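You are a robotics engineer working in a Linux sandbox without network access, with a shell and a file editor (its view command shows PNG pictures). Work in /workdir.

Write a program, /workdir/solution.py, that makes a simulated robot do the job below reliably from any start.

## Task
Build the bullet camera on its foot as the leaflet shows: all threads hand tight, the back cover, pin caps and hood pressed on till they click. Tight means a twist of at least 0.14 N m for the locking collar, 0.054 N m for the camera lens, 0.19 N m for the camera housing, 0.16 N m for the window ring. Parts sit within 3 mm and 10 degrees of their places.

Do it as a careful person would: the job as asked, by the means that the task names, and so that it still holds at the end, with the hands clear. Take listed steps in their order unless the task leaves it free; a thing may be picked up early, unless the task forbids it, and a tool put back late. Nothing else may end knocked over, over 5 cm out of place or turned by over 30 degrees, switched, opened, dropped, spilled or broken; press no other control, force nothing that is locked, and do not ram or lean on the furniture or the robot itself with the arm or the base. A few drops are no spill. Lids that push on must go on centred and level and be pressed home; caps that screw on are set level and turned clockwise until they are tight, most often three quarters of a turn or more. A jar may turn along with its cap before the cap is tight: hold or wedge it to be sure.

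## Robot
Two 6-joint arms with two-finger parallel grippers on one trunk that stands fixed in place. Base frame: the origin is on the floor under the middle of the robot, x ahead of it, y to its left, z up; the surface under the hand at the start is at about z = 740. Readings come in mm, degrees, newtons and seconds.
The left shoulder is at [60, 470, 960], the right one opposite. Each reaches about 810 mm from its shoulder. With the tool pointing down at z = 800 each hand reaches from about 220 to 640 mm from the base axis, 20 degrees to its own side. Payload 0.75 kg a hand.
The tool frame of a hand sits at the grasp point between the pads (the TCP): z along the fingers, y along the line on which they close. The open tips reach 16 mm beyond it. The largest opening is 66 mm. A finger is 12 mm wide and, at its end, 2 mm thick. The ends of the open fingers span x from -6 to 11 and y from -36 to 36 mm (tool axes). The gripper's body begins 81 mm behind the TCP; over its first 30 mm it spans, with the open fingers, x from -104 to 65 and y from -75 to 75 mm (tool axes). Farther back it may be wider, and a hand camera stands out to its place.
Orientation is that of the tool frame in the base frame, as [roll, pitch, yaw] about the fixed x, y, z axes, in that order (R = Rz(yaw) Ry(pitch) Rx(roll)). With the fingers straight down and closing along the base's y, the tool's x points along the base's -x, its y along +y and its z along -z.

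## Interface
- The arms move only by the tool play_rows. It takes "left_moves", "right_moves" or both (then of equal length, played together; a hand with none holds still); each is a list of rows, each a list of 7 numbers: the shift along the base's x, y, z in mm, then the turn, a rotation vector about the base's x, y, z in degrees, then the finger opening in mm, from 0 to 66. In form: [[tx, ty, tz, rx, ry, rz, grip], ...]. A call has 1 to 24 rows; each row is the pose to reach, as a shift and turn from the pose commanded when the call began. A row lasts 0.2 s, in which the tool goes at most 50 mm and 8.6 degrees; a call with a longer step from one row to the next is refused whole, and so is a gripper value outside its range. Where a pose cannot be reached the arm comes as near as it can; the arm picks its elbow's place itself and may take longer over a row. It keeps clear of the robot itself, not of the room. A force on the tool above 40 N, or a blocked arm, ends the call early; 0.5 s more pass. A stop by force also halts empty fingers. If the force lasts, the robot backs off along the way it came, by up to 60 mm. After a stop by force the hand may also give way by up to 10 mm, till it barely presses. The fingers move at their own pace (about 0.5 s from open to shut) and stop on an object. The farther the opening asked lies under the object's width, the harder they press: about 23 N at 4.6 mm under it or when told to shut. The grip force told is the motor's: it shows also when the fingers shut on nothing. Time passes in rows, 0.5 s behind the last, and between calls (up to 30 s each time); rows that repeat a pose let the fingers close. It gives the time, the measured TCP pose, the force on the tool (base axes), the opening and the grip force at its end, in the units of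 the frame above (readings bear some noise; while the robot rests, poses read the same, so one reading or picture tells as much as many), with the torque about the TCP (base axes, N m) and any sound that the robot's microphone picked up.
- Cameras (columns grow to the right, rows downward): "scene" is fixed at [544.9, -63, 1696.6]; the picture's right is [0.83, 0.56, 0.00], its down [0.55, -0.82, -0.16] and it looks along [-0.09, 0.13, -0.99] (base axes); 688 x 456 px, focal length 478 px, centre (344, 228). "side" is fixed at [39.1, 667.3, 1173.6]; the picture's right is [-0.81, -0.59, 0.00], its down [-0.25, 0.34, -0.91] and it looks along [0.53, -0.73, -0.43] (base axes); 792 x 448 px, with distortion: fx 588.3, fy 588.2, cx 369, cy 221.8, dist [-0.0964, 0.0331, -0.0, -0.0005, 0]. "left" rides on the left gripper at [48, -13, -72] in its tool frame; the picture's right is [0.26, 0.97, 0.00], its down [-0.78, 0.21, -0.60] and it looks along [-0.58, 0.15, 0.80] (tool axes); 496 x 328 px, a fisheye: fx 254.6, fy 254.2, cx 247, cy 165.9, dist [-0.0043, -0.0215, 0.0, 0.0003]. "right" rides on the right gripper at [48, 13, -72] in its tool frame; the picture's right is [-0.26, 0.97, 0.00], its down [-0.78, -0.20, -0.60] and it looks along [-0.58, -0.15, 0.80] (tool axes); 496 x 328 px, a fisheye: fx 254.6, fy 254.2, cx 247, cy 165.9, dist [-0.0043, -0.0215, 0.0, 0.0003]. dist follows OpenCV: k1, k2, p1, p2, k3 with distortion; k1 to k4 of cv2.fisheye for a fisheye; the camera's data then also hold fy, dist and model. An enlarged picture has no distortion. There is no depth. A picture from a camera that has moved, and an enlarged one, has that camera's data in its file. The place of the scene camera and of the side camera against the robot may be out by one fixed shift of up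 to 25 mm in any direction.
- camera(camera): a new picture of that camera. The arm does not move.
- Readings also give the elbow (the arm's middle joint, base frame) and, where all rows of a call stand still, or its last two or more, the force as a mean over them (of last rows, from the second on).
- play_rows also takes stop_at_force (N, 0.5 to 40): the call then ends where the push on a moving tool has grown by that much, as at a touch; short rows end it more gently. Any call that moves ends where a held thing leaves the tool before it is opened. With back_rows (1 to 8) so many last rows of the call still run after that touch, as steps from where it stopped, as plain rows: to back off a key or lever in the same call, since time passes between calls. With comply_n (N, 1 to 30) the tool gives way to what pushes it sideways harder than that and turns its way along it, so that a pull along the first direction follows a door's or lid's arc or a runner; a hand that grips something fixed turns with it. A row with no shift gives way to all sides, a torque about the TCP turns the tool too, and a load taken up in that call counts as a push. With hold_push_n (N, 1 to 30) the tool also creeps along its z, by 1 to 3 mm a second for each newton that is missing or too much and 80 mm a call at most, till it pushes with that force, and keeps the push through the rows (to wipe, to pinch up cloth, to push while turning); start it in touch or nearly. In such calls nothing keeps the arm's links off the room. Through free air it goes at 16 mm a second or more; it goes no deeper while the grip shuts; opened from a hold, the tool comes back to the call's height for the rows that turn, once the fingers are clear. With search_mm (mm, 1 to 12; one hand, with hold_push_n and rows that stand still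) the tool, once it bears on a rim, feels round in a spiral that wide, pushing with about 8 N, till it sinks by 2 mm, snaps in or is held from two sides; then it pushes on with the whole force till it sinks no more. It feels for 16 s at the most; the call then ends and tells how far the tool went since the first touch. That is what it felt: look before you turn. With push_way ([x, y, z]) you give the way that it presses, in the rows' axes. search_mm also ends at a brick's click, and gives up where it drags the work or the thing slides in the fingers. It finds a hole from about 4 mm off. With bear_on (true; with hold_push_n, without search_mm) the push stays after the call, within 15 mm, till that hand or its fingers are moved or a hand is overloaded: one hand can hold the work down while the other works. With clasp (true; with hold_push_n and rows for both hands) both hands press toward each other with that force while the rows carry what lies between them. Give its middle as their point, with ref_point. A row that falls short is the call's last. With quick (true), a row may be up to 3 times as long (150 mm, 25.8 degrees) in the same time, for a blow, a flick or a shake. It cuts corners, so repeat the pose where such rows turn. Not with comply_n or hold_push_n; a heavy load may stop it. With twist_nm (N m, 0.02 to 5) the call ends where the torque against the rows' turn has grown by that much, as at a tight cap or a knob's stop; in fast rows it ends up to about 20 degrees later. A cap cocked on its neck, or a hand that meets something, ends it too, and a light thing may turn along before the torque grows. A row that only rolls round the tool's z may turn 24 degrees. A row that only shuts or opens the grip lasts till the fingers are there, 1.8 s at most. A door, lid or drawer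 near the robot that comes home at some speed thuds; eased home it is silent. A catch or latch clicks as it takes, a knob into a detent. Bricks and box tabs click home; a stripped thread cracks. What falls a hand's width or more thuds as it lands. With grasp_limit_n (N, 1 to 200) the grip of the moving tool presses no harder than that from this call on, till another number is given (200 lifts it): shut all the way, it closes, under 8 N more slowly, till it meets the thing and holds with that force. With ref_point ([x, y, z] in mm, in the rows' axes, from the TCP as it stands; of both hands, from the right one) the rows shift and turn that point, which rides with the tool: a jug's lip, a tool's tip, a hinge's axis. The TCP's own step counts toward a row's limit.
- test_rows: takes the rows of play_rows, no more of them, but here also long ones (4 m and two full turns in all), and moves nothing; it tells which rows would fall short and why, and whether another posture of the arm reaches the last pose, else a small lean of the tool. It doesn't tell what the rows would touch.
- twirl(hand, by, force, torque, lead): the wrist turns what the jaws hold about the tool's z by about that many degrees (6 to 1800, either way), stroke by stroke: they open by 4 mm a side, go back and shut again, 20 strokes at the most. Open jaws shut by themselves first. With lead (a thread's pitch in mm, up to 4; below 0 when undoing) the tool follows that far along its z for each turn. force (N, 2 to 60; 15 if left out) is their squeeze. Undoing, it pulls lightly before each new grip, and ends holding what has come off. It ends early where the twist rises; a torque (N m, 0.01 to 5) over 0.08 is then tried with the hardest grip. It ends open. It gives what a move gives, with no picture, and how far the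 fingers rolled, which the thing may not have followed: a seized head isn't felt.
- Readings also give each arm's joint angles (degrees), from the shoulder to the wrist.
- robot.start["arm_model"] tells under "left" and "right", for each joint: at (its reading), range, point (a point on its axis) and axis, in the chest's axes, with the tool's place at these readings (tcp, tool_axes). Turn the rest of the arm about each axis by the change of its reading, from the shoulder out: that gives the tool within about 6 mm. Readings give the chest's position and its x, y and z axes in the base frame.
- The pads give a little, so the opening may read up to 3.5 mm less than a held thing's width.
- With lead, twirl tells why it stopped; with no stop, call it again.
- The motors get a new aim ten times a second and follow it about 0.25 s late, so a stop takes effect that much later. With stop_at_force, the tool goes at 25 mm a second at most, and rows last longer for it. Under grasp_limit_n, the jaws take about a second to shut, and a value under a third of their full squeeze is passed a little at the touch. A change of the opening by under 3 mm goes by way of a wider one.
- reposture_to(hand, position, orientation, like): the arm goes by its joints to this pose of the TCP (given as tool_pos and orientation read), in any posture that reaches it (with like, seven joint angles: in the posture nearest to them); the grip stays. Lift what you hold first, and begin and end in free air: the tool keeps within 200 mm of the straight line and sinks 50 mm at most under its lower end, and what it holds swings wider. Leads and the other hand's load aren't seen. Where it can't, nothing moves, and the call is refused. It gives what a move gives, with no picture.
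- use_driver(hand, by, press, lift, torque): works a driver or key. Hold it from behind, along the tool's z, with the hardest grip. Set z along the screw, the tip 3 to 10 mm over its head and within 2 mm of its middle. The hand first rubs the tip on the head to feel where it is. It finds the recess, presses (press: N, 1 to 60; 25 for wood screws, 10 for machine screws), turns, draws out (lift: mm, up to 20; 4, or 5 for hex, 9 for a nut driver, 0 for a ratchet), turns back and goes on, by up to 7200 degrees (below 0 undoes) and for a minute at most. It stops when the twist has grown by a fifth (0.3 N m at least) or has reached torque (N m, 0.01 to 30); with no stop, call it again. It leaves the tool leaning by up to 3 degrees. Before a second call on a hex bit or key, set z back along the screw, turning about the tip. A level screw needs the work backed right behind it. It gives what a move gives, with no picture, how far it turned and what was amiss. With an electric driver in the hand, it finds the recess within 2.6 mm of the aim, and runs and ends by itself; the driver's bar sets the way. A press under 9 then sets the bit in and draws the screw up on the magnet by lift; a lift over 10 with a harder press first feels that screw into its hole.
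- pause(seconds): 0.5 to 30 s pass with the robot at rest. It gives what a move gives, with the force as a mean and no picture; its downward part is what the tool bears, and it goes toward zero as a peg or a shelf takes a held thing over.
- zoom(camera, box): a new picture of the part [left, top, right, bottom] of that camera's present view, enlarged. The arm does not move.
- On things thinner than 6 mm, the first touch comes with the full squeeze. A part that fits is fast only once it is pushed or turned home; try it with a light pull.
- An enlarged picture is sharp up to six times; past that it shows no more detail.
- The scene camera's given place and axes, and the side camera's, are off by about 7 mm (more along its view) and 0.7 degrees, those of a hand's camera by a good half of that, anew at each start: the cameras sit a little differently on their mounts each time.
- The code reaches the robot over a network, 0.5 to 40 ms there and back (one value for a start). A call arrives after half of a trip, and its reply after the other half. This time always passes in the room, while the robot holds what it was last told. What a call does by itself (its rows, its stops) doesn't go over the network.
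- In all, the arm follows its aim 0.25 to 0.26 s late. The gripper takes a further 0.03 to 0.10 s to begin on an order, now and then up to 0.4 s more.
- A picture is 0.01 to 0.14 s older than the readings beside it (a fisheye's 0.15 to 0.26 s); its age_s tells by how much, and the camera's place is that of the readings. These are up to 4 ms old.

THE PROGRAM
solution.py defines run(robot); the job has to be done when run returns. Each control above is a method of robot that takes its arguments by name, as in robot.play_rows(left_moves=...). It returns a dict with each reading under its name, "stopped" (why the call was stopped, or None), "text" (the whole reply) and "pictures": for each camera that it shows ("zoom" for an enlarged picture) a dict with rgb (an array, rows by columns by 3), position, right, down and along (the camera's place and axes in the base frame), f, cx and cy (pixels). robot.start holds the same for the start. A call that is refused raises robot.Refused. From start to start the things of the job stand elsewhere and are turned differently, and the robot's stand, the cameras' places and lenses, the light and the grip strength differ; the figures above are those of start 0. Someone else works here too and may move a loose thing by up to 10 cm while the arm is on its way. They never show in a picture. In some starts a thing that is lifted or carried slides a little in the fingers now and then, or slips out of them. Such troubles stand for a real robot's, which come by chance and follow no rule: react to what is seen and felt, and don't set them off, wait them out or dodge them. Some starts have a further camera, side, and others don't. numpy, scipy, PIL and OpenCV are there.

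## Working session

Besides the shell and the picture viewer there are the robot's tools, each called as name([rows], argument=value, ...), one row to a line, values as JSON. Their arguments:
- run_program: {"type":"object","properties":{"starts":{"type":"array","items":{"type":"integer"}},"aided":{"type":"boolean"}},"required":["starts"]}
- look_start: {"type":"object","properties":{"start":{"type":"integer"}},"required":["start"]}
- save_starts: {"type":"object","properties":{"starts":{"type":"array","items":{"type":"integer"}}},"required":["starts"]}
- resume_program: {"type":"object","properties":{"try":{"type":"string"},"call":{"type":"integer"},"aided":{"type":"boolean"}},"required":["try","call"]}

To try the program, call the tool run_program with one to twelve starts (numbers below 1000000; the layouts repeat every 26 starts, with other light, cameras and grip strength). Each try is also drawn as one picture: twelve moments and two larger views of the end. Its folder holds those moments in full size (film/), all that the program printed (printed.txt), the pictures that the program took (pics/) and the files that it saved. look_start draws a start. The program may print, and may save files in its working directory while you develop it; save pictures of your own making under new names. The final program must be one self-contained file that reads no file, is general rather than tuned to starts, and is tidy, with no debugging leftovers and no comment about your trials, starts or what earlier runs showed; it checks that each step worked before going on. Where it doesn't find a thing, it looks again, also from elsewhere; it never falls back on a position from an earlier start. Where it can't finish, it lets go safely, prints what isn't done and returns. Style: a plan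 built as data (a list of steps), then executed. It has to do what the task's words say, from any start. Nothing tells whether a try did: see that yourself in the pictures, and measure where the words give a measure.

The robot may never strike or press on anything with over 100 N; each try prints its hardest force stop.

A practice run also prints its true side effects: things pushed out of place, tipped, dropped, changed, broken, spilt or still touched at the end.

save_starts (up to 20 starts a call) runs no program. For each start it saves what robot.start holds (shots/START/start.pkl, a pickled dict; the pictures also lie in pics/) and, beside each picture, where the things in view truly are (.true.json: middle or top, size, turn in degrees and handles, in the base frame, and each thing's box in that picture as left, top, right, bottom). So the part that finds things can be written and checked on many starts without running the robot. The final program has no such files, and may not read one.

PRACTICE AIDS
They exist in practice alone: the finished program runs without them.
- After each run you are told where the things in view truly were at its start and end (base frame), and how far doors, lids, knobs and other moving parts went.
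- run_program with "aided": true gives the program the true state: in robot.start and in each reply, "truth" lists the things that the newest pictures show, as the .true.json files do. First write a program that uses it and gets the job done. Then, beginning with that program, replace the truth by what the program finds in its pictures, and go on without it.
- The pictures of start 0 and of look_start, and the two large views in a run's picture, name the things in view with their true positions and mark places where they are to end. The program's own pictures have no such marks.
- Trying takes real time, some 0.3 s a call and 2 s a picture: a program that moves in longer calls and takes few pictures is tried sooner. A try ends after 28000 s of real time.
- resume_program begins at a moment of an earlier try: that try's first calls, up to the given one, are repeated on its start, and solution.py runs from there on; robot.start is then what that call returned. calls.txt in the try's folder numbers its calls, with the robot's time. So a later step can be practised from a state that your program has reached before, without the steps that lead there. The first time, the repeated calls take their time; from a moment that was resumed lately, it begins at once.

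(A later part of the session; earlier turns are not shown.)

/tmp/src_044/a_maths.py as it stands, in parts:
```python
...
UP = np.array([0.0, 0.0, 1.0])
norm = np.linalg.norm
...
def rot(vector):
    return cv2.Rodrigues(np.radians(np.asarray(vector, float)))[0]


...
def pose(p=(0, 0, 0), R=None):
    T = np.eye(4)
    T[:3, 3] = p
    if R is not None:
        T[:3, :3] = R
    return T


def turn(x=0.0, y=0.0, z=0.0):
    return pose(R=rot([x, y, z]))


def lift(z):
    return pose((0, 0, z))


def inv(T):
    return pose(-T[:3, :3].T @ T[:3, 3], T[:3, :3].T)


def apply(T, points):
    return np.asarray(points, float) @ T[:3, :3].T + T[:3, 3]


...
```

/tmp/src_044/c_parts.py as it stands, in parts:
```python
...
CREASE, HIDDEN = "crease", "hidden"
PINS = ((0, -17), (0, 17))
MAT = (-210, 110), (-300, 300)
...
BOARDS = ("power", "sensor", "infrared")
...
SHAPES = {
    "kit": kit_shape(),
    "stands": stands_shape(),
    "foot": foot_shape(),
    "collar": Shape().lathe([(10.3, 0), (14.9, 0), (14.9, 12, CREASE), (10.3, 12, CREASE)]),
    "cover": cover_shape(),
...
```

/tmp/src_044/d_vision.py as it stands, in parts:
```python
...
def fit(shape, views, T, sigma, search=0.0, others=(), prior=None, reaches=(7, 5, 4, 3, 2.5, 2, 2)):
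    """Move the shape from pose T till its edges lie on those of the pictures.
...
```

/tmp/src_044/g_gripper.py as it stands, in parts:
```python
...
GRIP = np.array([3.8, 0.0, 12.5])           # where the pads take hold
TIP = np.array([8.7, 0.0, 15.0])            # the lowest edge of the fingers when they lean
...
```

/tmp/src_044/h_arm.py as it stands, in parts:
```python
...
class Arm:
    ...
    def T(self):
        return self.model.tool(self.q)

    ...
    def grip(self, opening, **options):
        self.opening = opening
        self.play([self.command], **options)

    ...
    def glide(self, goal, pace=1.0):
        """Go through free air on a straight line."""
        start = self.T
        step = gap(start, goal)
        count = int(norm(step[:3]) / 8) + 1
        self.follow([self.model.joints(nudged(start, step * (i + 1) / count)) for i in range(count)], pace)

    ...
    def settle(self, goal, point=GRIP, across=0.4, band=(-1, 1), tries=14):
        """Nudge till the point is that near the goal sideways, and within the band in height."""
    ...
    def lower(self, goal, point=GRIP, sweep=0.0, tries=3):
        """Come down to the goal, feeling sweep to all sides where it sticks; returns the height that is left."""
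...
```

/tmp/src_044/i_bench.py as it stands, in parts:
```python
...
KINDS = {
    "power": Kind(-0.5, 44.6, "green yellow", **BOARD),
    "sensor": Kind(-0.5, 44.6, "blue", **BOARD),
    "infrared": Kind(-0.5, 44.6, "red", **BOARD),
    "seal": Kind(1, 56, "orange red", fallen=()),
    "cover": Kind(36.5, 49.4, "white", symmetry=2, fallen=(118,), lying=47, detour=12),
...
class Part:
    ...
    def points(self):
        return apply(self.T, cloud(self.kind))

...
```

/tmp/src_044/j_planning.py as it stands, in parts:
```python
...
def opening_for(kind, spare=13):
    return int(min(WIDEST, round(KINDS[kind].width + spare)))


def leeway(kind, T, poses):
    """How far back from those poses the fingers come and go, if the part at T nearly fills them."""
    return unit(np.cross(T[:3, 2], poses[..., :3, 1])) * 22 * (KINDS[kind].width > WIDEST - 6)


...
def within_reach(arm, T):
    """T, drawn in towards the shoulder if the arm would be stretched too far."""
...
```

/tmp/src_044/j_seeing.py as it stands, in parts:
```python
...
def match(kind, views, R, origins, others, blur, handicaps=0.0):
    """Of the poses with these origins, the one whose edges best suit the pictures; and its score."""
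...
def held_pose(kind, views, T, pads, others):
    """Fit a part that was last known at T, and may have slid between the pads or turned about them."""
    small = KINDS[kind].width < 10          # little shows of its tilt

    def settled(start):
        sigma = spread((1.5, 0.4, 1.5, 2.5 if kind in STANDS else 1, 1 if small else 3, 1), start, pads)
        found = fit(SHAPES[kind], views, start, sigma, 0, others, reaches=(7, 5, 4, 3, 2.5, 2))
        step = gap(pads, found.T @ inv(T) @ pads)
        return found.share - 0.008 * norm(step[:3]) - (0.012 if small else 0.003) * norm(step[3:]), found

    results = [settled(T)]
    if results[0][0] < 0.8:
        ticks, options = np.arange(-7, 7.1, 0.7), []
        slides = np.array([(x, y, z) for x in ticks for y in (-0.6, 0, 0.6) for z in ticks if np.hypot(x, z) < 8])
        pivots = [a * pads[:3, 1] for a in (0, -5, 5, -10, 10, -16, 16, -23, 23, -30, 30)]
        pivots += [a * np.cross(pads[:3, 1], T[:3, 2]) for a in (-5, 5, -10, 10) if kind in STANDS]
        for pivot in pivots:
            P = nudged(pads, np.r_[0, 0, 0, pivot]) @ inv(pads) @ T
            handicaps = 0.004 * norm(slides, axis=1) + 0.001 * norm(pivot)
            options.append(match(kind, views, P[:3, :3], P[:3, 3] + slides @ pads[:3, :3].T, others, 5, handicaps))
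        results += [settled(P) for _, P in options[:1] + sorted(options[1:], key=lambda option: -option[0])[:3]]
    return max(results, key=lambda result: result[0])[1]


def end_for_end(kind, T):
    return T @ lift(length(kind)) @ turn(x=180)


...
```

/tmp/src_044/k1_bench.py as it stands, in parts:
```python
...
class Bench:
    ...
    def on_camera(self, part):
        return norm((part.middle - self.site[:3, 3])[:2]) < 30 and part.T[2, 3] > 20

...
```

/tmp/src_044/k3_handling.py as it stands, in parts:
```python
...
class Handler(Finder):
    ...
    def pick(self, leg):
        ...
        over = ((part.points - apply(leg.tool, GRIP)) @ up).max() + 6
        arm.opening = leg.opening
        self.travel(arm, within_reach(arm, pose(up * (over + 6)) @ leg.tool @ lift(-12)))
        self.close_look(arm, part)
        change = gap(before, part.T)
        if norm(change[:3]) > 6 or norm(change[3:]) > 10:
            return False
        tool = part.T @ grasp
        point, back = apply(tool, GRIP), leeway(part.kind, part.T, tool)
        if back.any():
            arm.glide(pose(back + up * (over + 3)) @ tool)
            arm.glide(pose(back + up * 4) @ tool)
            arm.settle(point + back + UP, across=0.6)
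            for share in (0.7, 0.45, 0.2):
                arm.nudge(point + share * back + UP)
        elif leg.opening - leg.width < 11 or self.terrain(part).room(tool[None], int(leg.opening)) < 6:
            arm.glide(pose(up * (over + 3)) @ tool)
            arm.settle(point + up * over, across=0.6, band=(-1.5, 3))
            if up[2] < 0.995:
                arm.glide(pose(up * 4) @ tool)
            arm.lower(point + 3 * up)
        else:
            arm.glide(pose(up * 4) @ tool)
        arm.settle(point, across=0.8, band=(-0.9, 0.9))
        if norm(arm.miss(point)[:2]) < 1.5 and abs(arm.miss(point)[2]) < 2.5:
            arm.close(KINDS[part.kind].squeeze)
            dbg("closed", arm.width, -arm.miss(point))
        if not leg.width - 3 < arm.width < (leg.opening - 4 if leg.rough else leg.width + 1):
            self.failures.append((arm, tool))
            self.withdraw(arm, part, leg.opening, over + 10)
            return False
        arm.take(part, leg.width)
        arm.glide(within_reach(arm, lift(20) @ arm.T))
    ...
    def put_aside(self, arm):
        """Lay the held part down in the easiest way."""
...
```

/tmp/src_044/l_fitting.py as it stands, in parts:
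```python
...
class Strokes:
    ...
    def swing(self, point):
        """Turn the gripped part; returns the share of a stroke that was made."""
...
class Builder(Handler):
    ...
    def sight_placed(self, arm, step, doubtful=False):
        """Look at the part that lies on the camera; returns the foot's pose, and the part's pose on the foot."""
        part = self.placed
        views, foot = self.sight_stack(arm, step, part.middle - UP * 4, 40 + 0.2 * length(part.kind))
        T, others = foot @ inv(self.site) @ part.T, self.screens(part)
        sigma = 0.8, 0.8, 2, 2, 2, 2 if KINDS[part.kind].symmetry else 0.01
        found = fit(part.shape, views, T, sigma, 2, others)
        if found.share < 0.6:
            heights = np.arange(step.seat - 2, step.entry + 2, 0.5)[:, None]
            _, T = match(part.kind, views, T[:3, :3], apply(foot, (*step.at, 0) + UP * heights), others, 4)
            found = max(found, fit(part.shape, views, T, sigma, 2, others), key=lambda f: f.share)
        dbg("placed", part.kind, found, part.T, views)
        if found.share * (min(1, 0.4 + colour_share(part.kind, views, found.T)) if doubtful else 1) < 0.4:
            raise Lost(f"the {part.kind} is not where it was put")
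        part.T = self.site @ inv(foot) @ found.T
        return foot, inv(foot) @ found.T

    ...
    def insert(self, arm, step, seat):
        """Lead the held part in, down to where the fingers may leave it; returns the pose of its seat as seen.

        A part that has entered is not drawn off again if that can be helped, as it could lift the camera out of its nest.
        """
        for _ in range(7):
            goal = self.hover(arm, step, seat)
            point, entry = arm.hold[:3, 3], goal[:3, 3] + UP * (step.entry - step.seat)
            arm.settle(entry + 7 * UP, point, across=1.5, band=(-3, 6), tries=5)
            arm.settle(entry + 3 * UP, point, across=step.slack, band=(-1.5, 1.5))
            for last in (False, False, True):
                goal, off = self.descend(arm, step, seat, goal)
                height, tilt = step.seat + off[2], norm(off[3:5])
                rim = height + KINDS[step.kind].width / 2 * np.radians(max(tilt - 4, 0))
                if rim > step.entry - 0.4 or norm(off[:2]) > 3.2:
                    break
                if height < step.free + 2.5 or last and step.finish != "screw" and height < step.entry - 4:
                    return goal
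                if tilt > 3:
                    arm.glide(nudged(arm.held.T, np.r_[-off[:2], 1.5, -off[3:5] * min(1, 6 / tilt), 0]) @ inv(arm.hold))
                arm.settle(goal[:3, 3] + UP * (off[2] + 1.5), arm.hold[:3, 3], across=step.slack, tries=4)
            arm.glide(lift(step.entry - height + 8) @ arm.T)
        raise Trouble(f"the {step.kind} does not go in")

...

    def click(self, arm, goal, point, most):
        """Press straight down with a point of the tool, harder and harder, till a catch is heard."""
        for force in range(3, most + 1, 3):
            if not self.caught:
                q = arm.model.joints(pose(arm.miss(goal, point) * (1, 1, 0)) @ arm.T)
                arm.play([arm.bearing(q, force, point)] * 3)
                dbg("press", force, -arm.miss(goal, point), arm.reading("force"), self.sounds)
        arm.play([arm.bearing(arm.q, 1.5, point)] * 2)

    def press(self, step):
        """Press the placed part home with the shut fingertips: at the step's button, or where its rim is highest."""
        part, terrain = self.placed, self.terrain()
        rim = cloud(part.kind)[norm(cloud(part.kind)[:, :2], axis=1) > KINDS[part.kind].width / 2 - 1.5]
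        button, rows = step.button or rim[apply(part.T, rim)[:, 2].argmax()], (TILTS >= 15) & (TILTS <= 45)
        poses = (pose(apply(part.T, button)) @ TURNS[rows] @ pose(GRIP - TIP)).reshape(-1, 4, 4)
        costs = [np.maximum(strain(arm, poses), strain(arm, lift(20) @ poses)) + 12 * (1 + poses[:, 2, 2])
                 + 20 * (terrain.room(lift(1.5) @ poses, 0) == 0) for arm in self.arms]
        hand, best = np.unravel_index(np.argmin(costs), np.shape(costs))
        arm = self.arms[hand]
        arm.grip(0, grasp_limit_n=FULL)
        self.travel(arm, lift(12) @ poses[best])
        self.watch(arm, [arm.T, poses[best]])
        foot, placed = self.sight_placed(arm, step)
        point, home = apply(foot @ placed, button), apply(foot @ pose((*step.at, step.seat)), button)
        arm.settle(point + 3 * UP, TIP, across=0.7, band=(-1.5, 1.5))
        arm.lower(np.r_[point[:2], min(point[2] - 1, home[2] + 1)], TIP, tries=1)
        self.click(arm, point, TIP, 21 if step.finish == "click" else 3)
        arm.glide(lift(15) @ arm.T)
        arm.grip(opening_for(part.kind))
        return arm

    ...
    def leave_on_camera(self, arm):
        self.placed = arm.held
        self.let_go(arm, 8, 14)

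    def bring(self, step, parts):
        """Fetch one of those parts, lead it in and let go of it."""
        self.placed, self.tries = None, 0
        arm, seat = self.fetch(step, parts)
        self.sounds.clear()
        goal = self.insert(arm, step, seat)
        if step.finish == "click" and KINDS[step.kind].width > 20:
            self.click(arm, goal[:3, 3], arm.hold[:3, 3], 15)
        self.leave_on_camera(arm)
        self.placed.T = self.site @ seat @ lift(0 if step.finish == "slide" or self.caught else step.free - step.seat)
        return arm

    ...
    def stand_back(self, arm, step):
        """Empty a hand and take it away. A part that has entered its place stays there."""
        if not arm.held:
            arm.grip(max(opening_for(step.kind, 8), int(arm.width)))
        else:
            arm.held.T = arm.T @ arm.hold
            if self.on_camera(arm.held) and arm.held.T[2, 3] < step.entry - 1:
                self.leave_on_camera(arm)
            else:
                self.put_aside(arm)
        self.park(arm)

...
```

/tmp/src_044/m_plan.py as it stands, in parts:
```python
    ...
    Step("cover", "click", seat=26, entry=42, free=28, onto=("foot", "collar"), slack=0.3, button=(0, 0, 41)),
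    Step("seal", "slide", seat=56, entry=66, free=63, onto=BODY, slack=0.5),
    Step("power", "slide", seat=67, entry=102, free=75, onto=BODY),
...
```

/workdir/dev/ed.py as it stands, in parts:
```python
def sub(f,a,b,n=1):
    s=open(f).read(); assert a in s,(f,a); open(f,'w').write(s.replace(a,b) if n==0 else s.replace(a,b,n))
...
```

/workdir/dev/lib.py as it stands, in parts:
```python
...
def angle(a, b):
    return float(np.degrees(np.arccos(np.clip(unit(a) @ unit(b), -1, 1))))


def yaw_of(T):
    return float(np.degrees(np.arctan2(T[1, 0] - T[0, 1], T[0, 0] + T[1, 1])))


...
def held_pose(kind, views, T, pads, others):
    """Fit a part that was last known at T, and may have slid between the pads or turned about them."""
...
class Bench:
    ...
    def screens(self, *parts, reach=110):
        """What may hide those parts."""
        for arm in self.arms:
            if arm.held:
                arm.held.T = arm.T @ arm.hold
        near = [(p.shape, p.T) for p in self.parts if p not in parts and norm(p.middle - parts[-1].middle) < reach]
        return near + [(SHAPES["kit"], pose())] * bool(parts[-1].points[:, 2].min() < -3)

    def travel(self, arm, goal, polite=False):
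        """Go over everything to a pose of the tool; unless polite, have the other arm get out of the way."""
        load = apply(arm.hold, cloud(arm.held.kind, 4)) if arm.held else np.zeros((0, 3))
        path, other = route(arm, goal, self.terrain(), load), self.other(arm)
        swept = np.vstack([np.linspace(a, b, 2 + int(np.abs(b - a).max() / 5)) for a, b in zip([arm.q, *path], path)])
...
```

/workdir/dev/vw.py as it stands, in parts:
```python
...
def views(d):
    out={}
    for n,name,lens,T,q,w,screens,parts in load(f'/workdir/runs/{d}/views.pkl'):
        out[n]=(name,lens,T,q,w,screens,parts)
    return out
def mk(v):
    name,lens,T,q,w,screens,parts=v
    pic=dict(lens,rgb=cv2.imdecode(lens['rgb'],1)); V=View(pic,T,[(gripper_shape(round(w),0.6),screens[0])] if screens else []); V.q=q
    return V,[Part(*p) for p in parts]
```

View /tmp/a.png

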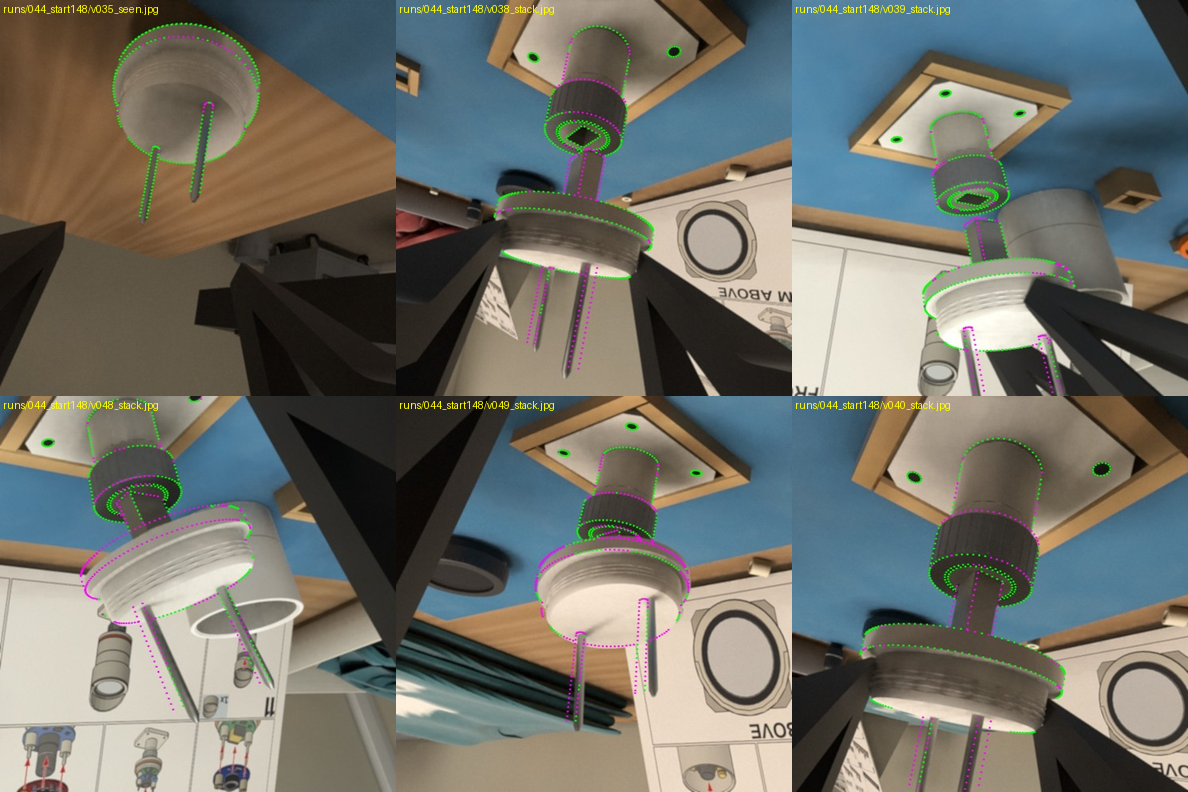

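```bash
cd /workdir; cat > /tmp/e1.py <<'EOF'
import sys; sys.path.insert(0,'dev')
from ed import *
L='src/l_fitting.py'; S='src/j_seeing.py'; H='src/k3_handling.py'; P='src/m_plan.py'; A='src/h_arm.py'
# 1 press
sub(L,'''        self.click(arm, point, TIP, 21 if step.finish == "click" else 3)
        arm.glide(lift(15) @ arm.T)
''','''        if step.finish == "click":
            self.click(arm, point, TIP, 21, least=6)
        else:
            self.click(arm, point, TIP, 3)
        top = max(p.points[:, 2].max() for p in self.parts if p.fitted or p is part)
        arm.glide(within_reach(arm, lift(max(15, top + 10 - apply(arm.T, TIP)[2])) @ arm.T))
''')
sub(L,'''    def click(self, arm, goal, point, most):''','''    def click(self, arm, goal, point, most, least=0):''')
sub(L,'''            if not self.caught:
                q = arm''','''            if force <= least or not self.caught:
                q = arm''')
sub(L,'''        if not arm.held:
            arm.grip(max(opening_for(step.kind, 8), int(arm.width)))
        else:
            arm.held.T = arm.T @ arm.hold
            if self.on_camera(arm.held) and arm.held.T[2, 3] < step.entry - 1:
                self.leave_on_camera(arm)
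            else:
                self.put_aside(arm)
''','''        if arm.held:
            arm.held.T = arm.T @ arm.hold
            if self.on_camera(arm.held) and arm.held.T[2, 3] < step.entry - 1:
                self.leave_on_camera(arm)
            else:
                self.put_aside(arm)
        elif arm.width > 2:
            arm.grip(max(opening_for(step.kind, 8), int(arm.width)))
''')
# 2 held_pose
sub(S,'''        results += [settled(P) for _, P in options[:1] + sorted(options[1:], key=lambda option: -option[0])[:3]]
    return max''','''        results += [settled(P) for _, P in options[:1] + sorted(options[1:], key=lambda option: -option[0])[:3]]
        if kind in ("cover", "hood"):       # their round sides let them turn as the fingers shut
            best = max(results, key=lambda result: result[0])[1].T
            results += [settled(best @ turn(z=yaw)) for yaw in (-14, -7, 7, 14)]
    return max''')
# 3 insert
sub(L,'''                if rim > step.entry - 0.4 or norm(off[:2]) > 3.2:
                    break
                if height < step.free + 2.5 or last and step.finish != "screw" and height < step.entry - 4:
                    return goal
''','''                on_pin = step.kind in BOARDS and apply(inv(goal) @ arm.held.T, np.c_[PINS, (0, 0)])[:, 2].max() > PIN_TOP - step.seat - 1.5
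                if rim > step.entry - 0.4 or norm(off[:2]) > 3.2 or on_pin and tilt > 7:
                    break
                if not on_pin and (height < step.free + 2.5 or last and step.finish != "screw" and height < step.entry - 4):
                    return goal
''')
sub('src/c_parts.py','PINS = ((0, -17), (0, 17))','PINS, PIN_TOP = ((0, -17), (0, 17)), 102')
# 4 sight_placed
sub(L,'''            found = max(found, fit(part.shape, views, T, sigma, 2, others), key=lambda f: f.share)
''','''            found = max(found, fit(part.shape, views, T, sigma, 2, others), key=lambda f: f.share)
        if found.share < 0.55 and KINDS[part.kind].width > 20:
            cocked = cocked_pose(part.kind, views, foot @ pose(R=inv(foot)[:3, :3] @ found.T[:3, :3]), step.seat, step.entry + 2, others)
            found = cocked if cocked.share > found.share + 0.12 else found
''')
sub(S,'''def end_for_end(kind, T):''','''def cocked_pose(kind, views, T, low, high, others):
    """Fit a part that may have jammed askew on its way down to T, with its origin between those heights over it."""
    level = swing(T[:3, 2], UP) @ T[:3, :3]
    origins = T[:3, 3] + list(itertools.product((-2.5, 0, 2.5), (-2.5, 0, 2.5), np.arange(low, high, 1.0)))
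    turns = [rot(tilt * rot(UP * way)[:, 0]) @ level for tilt in (7, 15) for way in range(0, 360, 30)]
    options = sorted((match(kind, views, R, origins, others, 5) for R in turns), key=lambda option: -option[0])
    sigma = 1.5, 1.5, 2, 3, 3, 3 if KINDS[kind].symmetry else 0.01
    return max((fit(SHAPES[kind], views, P, sigma, 0, others) for _, P in options[:3]), key=lambda found: found.share)


def end_for_end(kind, T):''')
# 7 pick
sub(H,'''            arm.lower(point + 3 * up)
        else:
            arm.glide(pose(up * 4) @ tool)
        arm.settle(point, across=0.8, band=(-0.9, 0.9))
''','''            blocked = arm.lower(point + 3 * up) > 1.5
        else:
            arm.glide(pose(up * 4) @ tool)
        if not blocked:
            arm.settle(point, across=0.8, band=(-0.9, 0.9))
''')
sub(H,'''        point, back = apply(tool, GRIP), leeway(part.kind, part.T, tool)
        if back.any():''','''        point, back, blocked = apply(tool, GRIP), leeway(part.kind, part.T, tool), False
        if back.any():''')
EOF
python /tmp/e1.py; python dev/build.py; dev/lg.sh 044_start108 2 3 '^(sight|stroke |checked|settled)' | head -70; grep -c . runs/04[24]_*/log.txt >/dev/null
# how often did lower leave >1.5 in pick, followed by a good close?
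grep -n -B0 'held v' runs/044_start124/log.txt | grep infrared | cut -c1-200 | tail -8; grep -n 'placed v' runs/044_start124/log.txt | grep infrared | cut -c1-200 | head
```

```text
===== 2 seal t 523.4 call 345 cpu 80 real 755 rss 263
plan seal [45. 231. 10.] tilt 0 cost 2.6 left lean 15 grasp 15 w 56.0 66.0 LAST t 523.4
seen v41 seal 0.95/0 [0.4 0.3 0.1 0.3 0.2 0.] at [45.4 231.3 8.1] tilt 0.3 TRUE 45 231 8.0 y0 t0
lower 0 [-1.02 -0.15 4.76] [4.1 -0.8 1.4]
lower 0 [-0.06 -0.53 2.37] [-11.1 3.7 3.4]
lower 0 [-0.33 -0.52 -0.33] [1.7 0. 2.7]
closed 54.1 [-0.19 -0.18 -0.93]
stack v42 0.81/686 [0.2 0.1 0.3 -0.1 -0.3 0.1] at [0.3 -0.2 26.3] tilt 0.4 [0.3 -1.4 1.4]
held v42 seal 0.78/325 [-0.8 0.4 3.1 -5.2 4. -0.3] at [-2.4 -1.6 79.1] tilt 6.5 TRUE -2 -2 79.0 y-30 t7
stack v44 0.84/662 [-0.6 -0.1 0.4 -0.1 -0.1 -0.] at [-0.2 -0.3 26.4] tilt 0.2 [-0.4 -1.6 1.1]
held v44 seal 0.95/316 [-0.4 0.1 0.3 -0.3 0.2 -0.1] at [0.3 -1.3 76.7] tilt 0.4 TRUE 1 -1 76.0 y-31 t0
lower 0 [0.36 0.57 3.81] [-12.4 12.3 0.9]
lower 0 [1.08 -0.24 3.7] [-13.8 11.9 3.5]
lower 1 [0.35 -0.34 4.91] [-10.6 11.3 0.1]
lower 2 [1.07 -1.14 4.] [-14. 10.7 2.2]
lower 3 [-0.11 0.2 3.93] [9.2 -9.6 -2.5]
lower 4 [0.84 -0.92 3.71] [-13. 14.4 4.]
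lower 5 [-0.12 0.23 3.73] [-7.2 7.1 -2.5]
lower 6 [1.15 -0.91 3.61] [-14.2 13.4 3.4]
lower 7 [0.38 -0.07 3.63] [1.9 -1.2 -1.7]
lower 8 [0.35 -0.2 3.31] [12.4 -11. 3.]
stack v46 0.83/685 [0.4 -0.1 0.5 0. -0.1 0.2] at [0.3 -0.4 26.5] tilt 0.1 [-0.6 -2.1 1.1]
held v46 seal 0.96/310 [-0. 0. 0.2 0.2 0.3 0.] at [0.3 -1.5 66.7] tilt 0.8 TRUE 1 -2 66.0 y-30 t1
inserted [0.07 -0.99 10.16 0.56 0.6 -0.11]
stack v48 0.81/684 [-0.1 0. 0.4 -0.1 -0.1 -0.] at [0.3 -0.4 26.4] tilt 0.1 [-0.5 -1.8 1.2]
held v48 seal 0.94/311 [0. -0. -0.1 0. 0. 0.] at [-1. 0.3 74.1] tilt 0.6 TRUE -1 0 74.0 y-30 t1
lower 0 [0.21 0.7 4.] [9. -9.1 -0.2]
lower 0 [0.88 -0.45 3.47] [9.8 -9.6 4.7]
lower 0 [1. -0.66 3.57] [8.3 -7.1 5.]
lower 1 [0.68 -0.24 3.87] [-6.9 8.6 0.6]
lower 2 [0.99 -0.54 3.97] [-12.9 12.5 0.7]
lower 3 [-0.99 -0.4 4.18] [2.9 -1.3 -0.8]
lower 4 [0.26 -1.43 3.97] [-14.3 13.1 1.9]
lower 5 [-0.41 -0.51 3.6] [0.3 -2.6 -1.2]
lower 6 [1.15 -1.73 3.98] [-13.3 12.9 3.5]
lower 7 [0.84 -1.52 3.98] [13.1 -13. -1.6]
lower 8 [-0.23 -0.38 3.9] [11. -9.5 -2.6]
stack v50 0.82/692 [0.1 0. 0.5 -0.1 -0.1 0.1] at [0.4 -0.4 26.5] tilt 0.2 [-0.8 -2.4 1.2]
held v50 seal 0.97/310 [0. 0. 0. 0.2 0.2 0.] at [0.1 -1.3 67.1] tilt 1.7 TRUE 0 -2 67.0 y-30 t2
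inserted [-0.27 -1. 10.66 1.45 1.09 -0.02]
stack v52 0.85/674 [-0.2 -0.1 0.4 -0.1 -0.1 0.] at [0.3 -0.5 26.4] tilt 0.2 [-0.1 -1.7 0.8]
held v52 seal 0.96/315 [-0. -0. -0. -0.1 0. -0.] at [-0.3 -1.5 75.1] tilt 0.1 TRUE 0 -2 75.0 y-30 t0
lower 0 [0.11 -0.07 4.73] [6.2 -7.1 1.2]
lower 0 [0.82 -0.57 3.93] [-13.9 13. 2.4]
lower 0 [0.93 -0.58 3.72] [10. -10.3 3.4]
lower 1 [0.71 -0.47 3.93] [-1.5 3.9 0.7]
lower 2 [1.74 -1.39 4.02] [-11.8 10.6 2.8]
lower 3 [-0.71 0.81 3.96] [7. -5.6 -2.6]
lower 4 [1.19 -1.56 3.73] [-13.5 13.4 3.7]
lower 5 [0.98 -1.35 3.74] [11.7 -10.2 -1.9]
lower 6 [-0.01 0.09 3.77] [2.1 -2.7 -2.8]
lower 7 [-0.12 0.08 3.57] [14.1 -14.4 -1.9]
lower 8 [-0.1 -0.03 3.67] [7.9 -5. -1.]
stack v54 0.79/692 [0.2 0.3 0.5 -0.1 -0.1 0.1] at [0.6 -0.3 26.5] tilt 0.2 [-0.8 -2.5 1.1]
held v54 seal 0.97/314 [0.1 -0. -0.1 0.3 0.3 0.1] at [0.7 -1.2 67.] tilt 1.6 TRUE 1 -2 67.0 y-30 t2
inserted [0.14 -0.98 10.5 1.18 1.32 0.01]
stack v56 0.83/658 [-0.5 -0.2 0.5 -0.1 -0.2 0.1] at [0.1 -0.5 26.5] tilt 0.2 [0. -1.9 0.8]
held v56 seal 0.95/315 [-0.1 0. 0. -0.1 0. -0.] at [1. -1.3 75.9] tilt 0.1 TRUE 2 -1 75.0 y-30 t0
lower 0 [0.43 0.16 4.9] [-12.1 11.1 1.]
lower 0 [0.94 -0.03 3.8] [-10.3 9.8 1.9]
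lower 0 [1.4 -0.53 3.38] [10.8 -9.1 4.9]
lower 0 [1.28 -0.53 3.68] [-11.6 11.9 1.7]
lower 1 [-0.9 -0.58 3.6] [-7.4 8.8 0.2]
lower 2 [0.55 -2.53 3.98] [-12.2 11.2 3.]
lower 3 [-0.73 -0.87 4.11] [0.5 -1.2 -2.]
lower 4 [0.03 -1.11 3.39] [10.8 -12.6 2.4]
lower 5 [-0.42 -0.31 3.51] [12.6 -13.8 -1.8]
lower 6 [0.23 -1.12 3.6] [-11.9 12.5 2.8]
lower 7 [-0.32 -0.52 3.71] [0. -2.9 -2.]
lower 8 [0.06 -0.93 3.39] [9. -7.5 5.1]
518:held v106 infrared 0.62/315 [ 0.7  1.1  2.6 -0.4 -1.2 -0.9] at [  2.6  -2.1 123.2] tilt 1.4 TRUE 2 -2 122.5 y1 t3
520:held v108 infrared 0.62/319 [-0.1  0.1 -0.2 -0.4 -2.3  0.9] at [  0.6   4.3 121.6] tilt 2.2 TRUE 0 4 121.5 y2 t1
522:held v110 infrared 0.69/318 [ 0.4  0.3 -0.3  0.2  0.3 -0.3] at [  1.6   0.2 119.5] tilt 0.6 TRUE 1 -1 119.5 y1 t1
553:held v112 infrared 0.74/235 [ -0.3  -0.5   0.4 -14.7   7.5   0.7] at [ 1.8  1.  97.3] tilt 16.6 TRUE 2 2 97.5 y2 t17
556:placed v114 infrared 0.21/315 [-0.4 -0.1 10.2 -1.   0.4 -0.1] at [  0.   -0.  102.6] tilt 1.1 TRUE 2 1 97.5 y3 t15
561:placed v116 infrared 0.22/366 [-0.3 -0.1 10.2 -0.   0.2 -2. ] at [  0.2  -0.5 102.6] tilt 0.2 TRUE 2 1 97.5 y3 t15
589:placed v118 infrared 0.23/365 [-1.  -0.2  6.8  0.2  0.7 -0.3] at [ -0.4  -0.2 101.8] tilt 0.7 TRUE 2 1 97.5 y3 t15
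617:placed v120 infrared 0.26/309 [-0.   0.2 -0.2 -1.9  0.8  0.3] at [ 0.5  0.1 94.8] tilt 2.0 TRUE 2 1 97.5 y3 t15
645:placed v122 infrared 0.27/366 [-0.7  0.1  7.2  0.1  0.4  0.6] at [ -0.5  -0.2 102.2] tilt 0.4 TRUE 2 1 97.5 y3 t15
673:placed v124 infrared 0.26/310 [-0.   0.3 -0.2 -2.4  1.4  0.3] at [ 0.1 -0.1 94.8] tilt 2.8 TRUE 2 1 97.5 y3 t15
701:placed v126 infrared 0.27/364 [-0.9 -0.   6.6 -0.1  0.8 -0.1] at [ -0.7  -0.3 101.6] tilt 0.8 TRUE 2 1 97.5 y3 t15
729:placed v128 infrared 0.28/368 [-1.1 -0.   6.8  0.5  0.7  0.1] at [ -0.9  -0.4 101.8] tilt 0.9 TRUE 2 1 97.5 y3 t15
757:placed v130 infrared 0.28/311 [-0.1  0.4 -0.3 -2.   1.2  0.2] at [-0.2 -0.2 94.7] tilt 2.4 TRUE 2 1 97.5 y3 t15
```

```bash
cd /workdir; python - <<'EOF'
import sys; sys.path.insert(0,'dev')
from ed import *
sub('src/m_plan.py','seat=56, entry=66,','seat=56, entry=68,')
EOF
python dev/build.py; cat > /tmp/t1.py <<'EOF'
import sys,time; sys.path.insert(0,'/workdir/dev')
from vw import *
from lib import *
def two(V,n):
    (a,parts),(b,_)=mk(V[n]),mk(V[n+1]); b.screens+=a.screens; a.slop=b.slop=0.03,1.2
    return [a,b],parts
def show(t,f): print(t,'%.2f'%f.share,f.T[:3,3].round(1),'tilt %.1f yaw %.1f'%(angle(f.T[:3,2],UP),yaw_of(f.T)))
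V=views('044_start148')
for n in (36,38,40):
    vs,parts=two(V,n); c=[p for p in parts if p.kind=='cover'][0]; others=[(p.shape,p.T) for p in parts if p.fitted]
    t=time.time(); f=held_pose('cover',vs,c.T,V[n][5][0]@pose(GRIP),others); show('held %d %.1fs'%(n,time.time()-t),f)
vs,parts=two(V,48); c=[p for p in parts if p.kind=='cover'][0]; others=[(p.shape,p.T) for p in parts if p.fitted]
t=time.time(); f=cocked_pose('cover',vs,pose((0,0,0),c.T[:3,:3]),26,44,others); show('cocked %.1fs'%(time.time()-t),f)
V=views('044_start124')
for n in (114,116,118,120):
    vs,parts=two(V,n); c=[p for p in parts if p.kind=='infrared'][0]; others=[(p.shape,p.T) for p in parts if p.fitted]
    t=time.time(); f=cocked_pose('infrared',vs,pose((0,0,0),c.T[:3,:3]),92.4,111.8,others); show('cocked %d %.1fs'%(n,time.time()-t),f)
EOF
python /tmp/t1.py
```

```text
held 36 0.5s 0.83 [-1.8  0.  49.7] tilt 4.3 yaw -173.1
held 38 0.4s 0.85 [ 2.1  3.7 50.8] tilt 0.0 yaw -172.7
held 40 0.4s 0.81 [-0.   0.8 39.9] tilt 1.6 yaw -172.3
cocked 0.3s 0.88 [ 0.1 -1.4 37.2] tilt 15.4 yaw -179.5
cocked 114 0.4s 0.37 [ 2.2  2.2 96.6] tilt 14.9 yaw 0.2
cocked 116 0.4s 0.83 [ 1.3 -0.  98.3] tilt 14.9 yaw 2.1
cocked 118 0.4s 0.52 [ 0.9  0.1 98.7] tilt 14.6 yaw 1.3
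cocked 120 0.4s 0.68 [ 1.1  0.2 98.4] tilt 14.8 yaw 2.1
```

```bash
cd /workdir; python - <<'EOF'
import sys; sys.path.insert(0,'dev')
from ed import *
sub('src/j_seeing.py','''    return max((fit(SHAPES[kind], views, P, sigma, 0, others) for _, P in options[:3]), key=lambda found: found.share)
''','''    fits = [fit(SHAPES[kind], views, P, sigma, search, others) for _, P in options[:4] for search in (0, 2)]
    return max(fits, key=lambda found: found.share)
''')
EOF
python dev/build.py; python /tmp/t1.py; sed -n '100,104p' runs/044_start148/calls.txt | cut -c1-400; ls runs/044_start148/pics | head -5; cat dev/build.py dev/chk.py; python dev/build.py final /tmp/final.py; python dev/chk.py /tmp/final.py; awk 'length>130{print FILENAME": "FNR": "length}' src/*.py | grep -v dbg | head -40
```

```text
held 36 0.4s 0.83 [-1.8  0.  49.7] tilt 4.3 yaw -173.1
held 38 0.4s 0.85 [ 2.1  3.7 50.8] tilt 0.0 yaw -172.7
held 40 0.4s 0.81 [-0.   0.8 39.9] tilt 1.6 yaw -172.3
cocked 0.5s 0.88 [ 0.1 -1.4 37.2] tilt 15.4 yaw -179.5
cocked 114 0.6s 0.63 [ 1.   0.2 98.1] tilt 16.4 yaw 1.5
cocked 116 0.6s 0.83 [ 1.3 -0.  98.3] tilt 14.9 yaw 2.1
cocked 118 0.6s 0.52 [ 0.9  0.1 98.7] tilt 14.6 yaw 1.3
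cocked 120 0.6s 0.76 [ 1.2  0.2 98.3] tilt 15.1 yaw 2.2
100 151.2 s play_rows
101 151.2 s camera
102 151.3 s zoom
103 156.7 s play_rows
104 160.7 s play_rows
000_left.json
000_left.png
000_right.json
000_right.png
000_scene.json
import sys,glob,os,re
src=sorted(glob.glob('/workdir/src/*.py'))
def cat(files): return '\n\n'.join(open(f).read().rstrip()+'\n' for f in files)
lib=[f for f in src if not os.path.basename(f).startswith('z_')]
open('/workdir/dev/lib.py','w').write(cat(lib))
if len(sys.argv)>1:
    if sys.argv[1]=='final':
        text=re.sub(r'(?m)^ *dbg\(.*\)\n','',cat(src)); assert 'dbg' not in text
        open(sys.argv[2] if len(sys.argv)>2 else '/workdir/solution.py','w').write(text)
    else: open('/workdir/solution.py','w').write(cat(lib+sys.argv[1:]))
"""chk.py [file]: undefined globals, unknown attributes, unused definitions"""
import ast,sys,builtins,dis,types,re
f=sys.argv[1] if len(sys.argv)>1 else '/workdir/dev/lib.py'
src=open(f).read(); m=types.ModuleType('m'); sys.modules['m']=m; code=compile(src,f,'exec'); exec(code,m.__dict__)
def walk(c):
    yield c
    for k in c.co_consts:
        if isinstance(k,types.CodeType): yield from walk(k)
for c in walk(code):
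    for i in dis.get_instructions(c):
        if i.opname=='LOAD_GLOBAL' and i.argval not in m.__dict__ and not hasattr(builtins,i.argval) and i.argval!='dbg': print('UNDEFINED',i.argval,'in',c.co_name)
tree=ast.parse(src); stored={n.attr for n in ast.walk(tree) if isinstance(n,ast.Attribute) and isinstance(n.ctx,ast.Store)}
for v in m.__dict__.values():
    if isinstance(v,type) and v.__module__=='m': stored|=set(dir(v))|set(getattr(v,'__annotations__',{}))
for n in ast.walk(tree):
    if isinstance(n,ast.Attribute) and isinstance(n.value,ast.Name) and n.value.id in('self','arm','part','step','leg','other','builder','view','found','strokes','terrain') and n.attr not in stored and not hasattr([],n.attr): print('ATTR',n.value.id,n.attr,n.lineno)
names=[n.name for n in ast.walk(tree) if isinstance(n,(ast.FunctionDef,ast.ClassDef))]+[k for k in m.__dict__ if k.isupper()]
for n in names:
    if len(re.findall(r'\b'+n+r'\b',src))<2 and not n.startswith('__'): print('UNUSED',n)
src/c_parts.py: 28: 137
src/j_planning.py: 3: 131
src/j_seeing.py: 81: 132
src/j_seeing.py: 130: 146
src/k2_finding.py: 54: 132
src/k2_finding.py: 69: 133
src/k2_finding.py: 108: 132
src/k3_handling.py: 44: 134
src/k3_handling.py: 68: 147
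src/k3_handling.py: 90: 137
src/l_fitting.py: 155: 137
src/l_fitting.py: 284: 139
```

```bash
cd /workdir; python - <<'EOF'
import sys; sys.path.insert(0,'dev')
from ed import *
L='src/l_fitting.py'
sub(L,'''        if step.finish == "click":
            self.click(arm, point, TIP, 21, least=6)
        else:
            self.click(arm, point, TIP, 3)
''','''        self.click(arm, point, TIP, *((9, 21) if step.finish == "click" else (3, 3)))
''')
sub(L,'def click(self, arm, goal, point, most, least=0):','def click(self, arm, goal, point, least, most):')
sub(L,'self.click(arm, goal[:3, 3], arm.hold[:3, 3], 15)','self.click(arm, goal[:3, 3], arm.hold[:3, 3], 0, 15)')
sub(L,'''                on_pin = step.kind in BOARDS and apply(inv(goal) @ arm.held.T, np.c_[PINS, (0, 0)])[:, 2].max() > PIN_TOP - step.seat - 1.5
''','''                holes = apply(inv(goal) @ arm.held.T, np.c_[PINS, (0, 0)])
                on_pin = step.kind in BOARDS and step.seat + holes[:, 2].max() > PIN_TOP - 1.5
''')
sub(L,'''            cocked = cocked_pose(part.kind, views, foot @ pose(R=inv(foot)[:3, :3] @ found.T[:3, :3]), step.seat, step.entry + 2, others)
''','''            cocked = cocked_pose(part.kind, views, pose(foot[:3, 3], found.T[:3, :3]), step.seat, step.entry + 2, others)
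''')
EOF
python dev/build.py dev/exp.py dev/x_f.py; python dev/build.py final /tmp/final.py; python dev/chk.py /tmp/final.py; grep -n "self.click(" src/*.py
(timeout 150 python dev/replay.py 044_start148 cur; tail -5 /tmp/rp_start148/log.txt | cut -c1-200) & (timeout 150 python dev/replay.py 044_start107 cur; tail -5 /tmp/rp_start107/log.txt | cut -c1-200); wait
```

```text
src/l_fitting.py:326:        self.click(arm, point, TIP, *((9, 21) if step.finish == "click" else (3, 3)))
src/l_fitting.py:396:            self.click(arm, goal[:3, 3], arm.hold[:3, 3], 0, 15)
call 367: play_rows instead of zoom
stack v40  0.77/679 [-0.2  0.1  0.4  0.  -0.4  0. ] at [-0.5 -0.  30.4] tilt 0.4 [-0.7 -2.   1.1]
held v40 seal 0.50/334 [-0.3  1.   0.5  3.9 -2.6 -0.2] at [-2.2 -0.6 76.5] tilt 5.1 TRUE -2 0 77.0 y-52 t3
stack v42  0.78/690 [ 0.   0.3  0.5  0.  -0.4  0.1] at [-0.3  0.3 30.5] tilt 0.4 [-0.8 -2.1  0.8]
held v42 seal 0.79/337 [-0.8  0.2  1.  -1.6  0.4 -0.6] at [-0.9  1.8 76. ] tilt 1.8 TRUE 0 2 75.0 y-51 t2
settled 1 [ 1.3   0.82 -0.38]
call 345: zoom instead of play_rows
sight left 0.67 370 [-0.75  0.09  0.29 -0.15 -0.11 -0.16]
stack v36  0.81/549 [ 0.3  0.9 -0.  -0.   0.1  0.1] at [ 0.4  0.5 30. ] tilt 0.1 [-1.4 -1.   1.2]
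held v36 cover 0.84/587 [ 0.5 -1.8  0.3  3.8  0.9  8.2] at [-1.8  0.1 49.7] tilt 4.3 TRUE -1 -3 50.0 y7 t5
stack v38  0.84/584 [ 0.  -0.2 -0.2  0.1  0.1  0.1] at [ 0.3  0.2 29.8] tilt 0.1 [-1.9 -1.1  1.4]
held v38 cover 0.85/582 [-0.1  0.  -0.  -0.   0.1  0.3] at [ 2.1  3.7 50.8] tilt 0.0 TRUE 2 3 51.0 y8 t0
```

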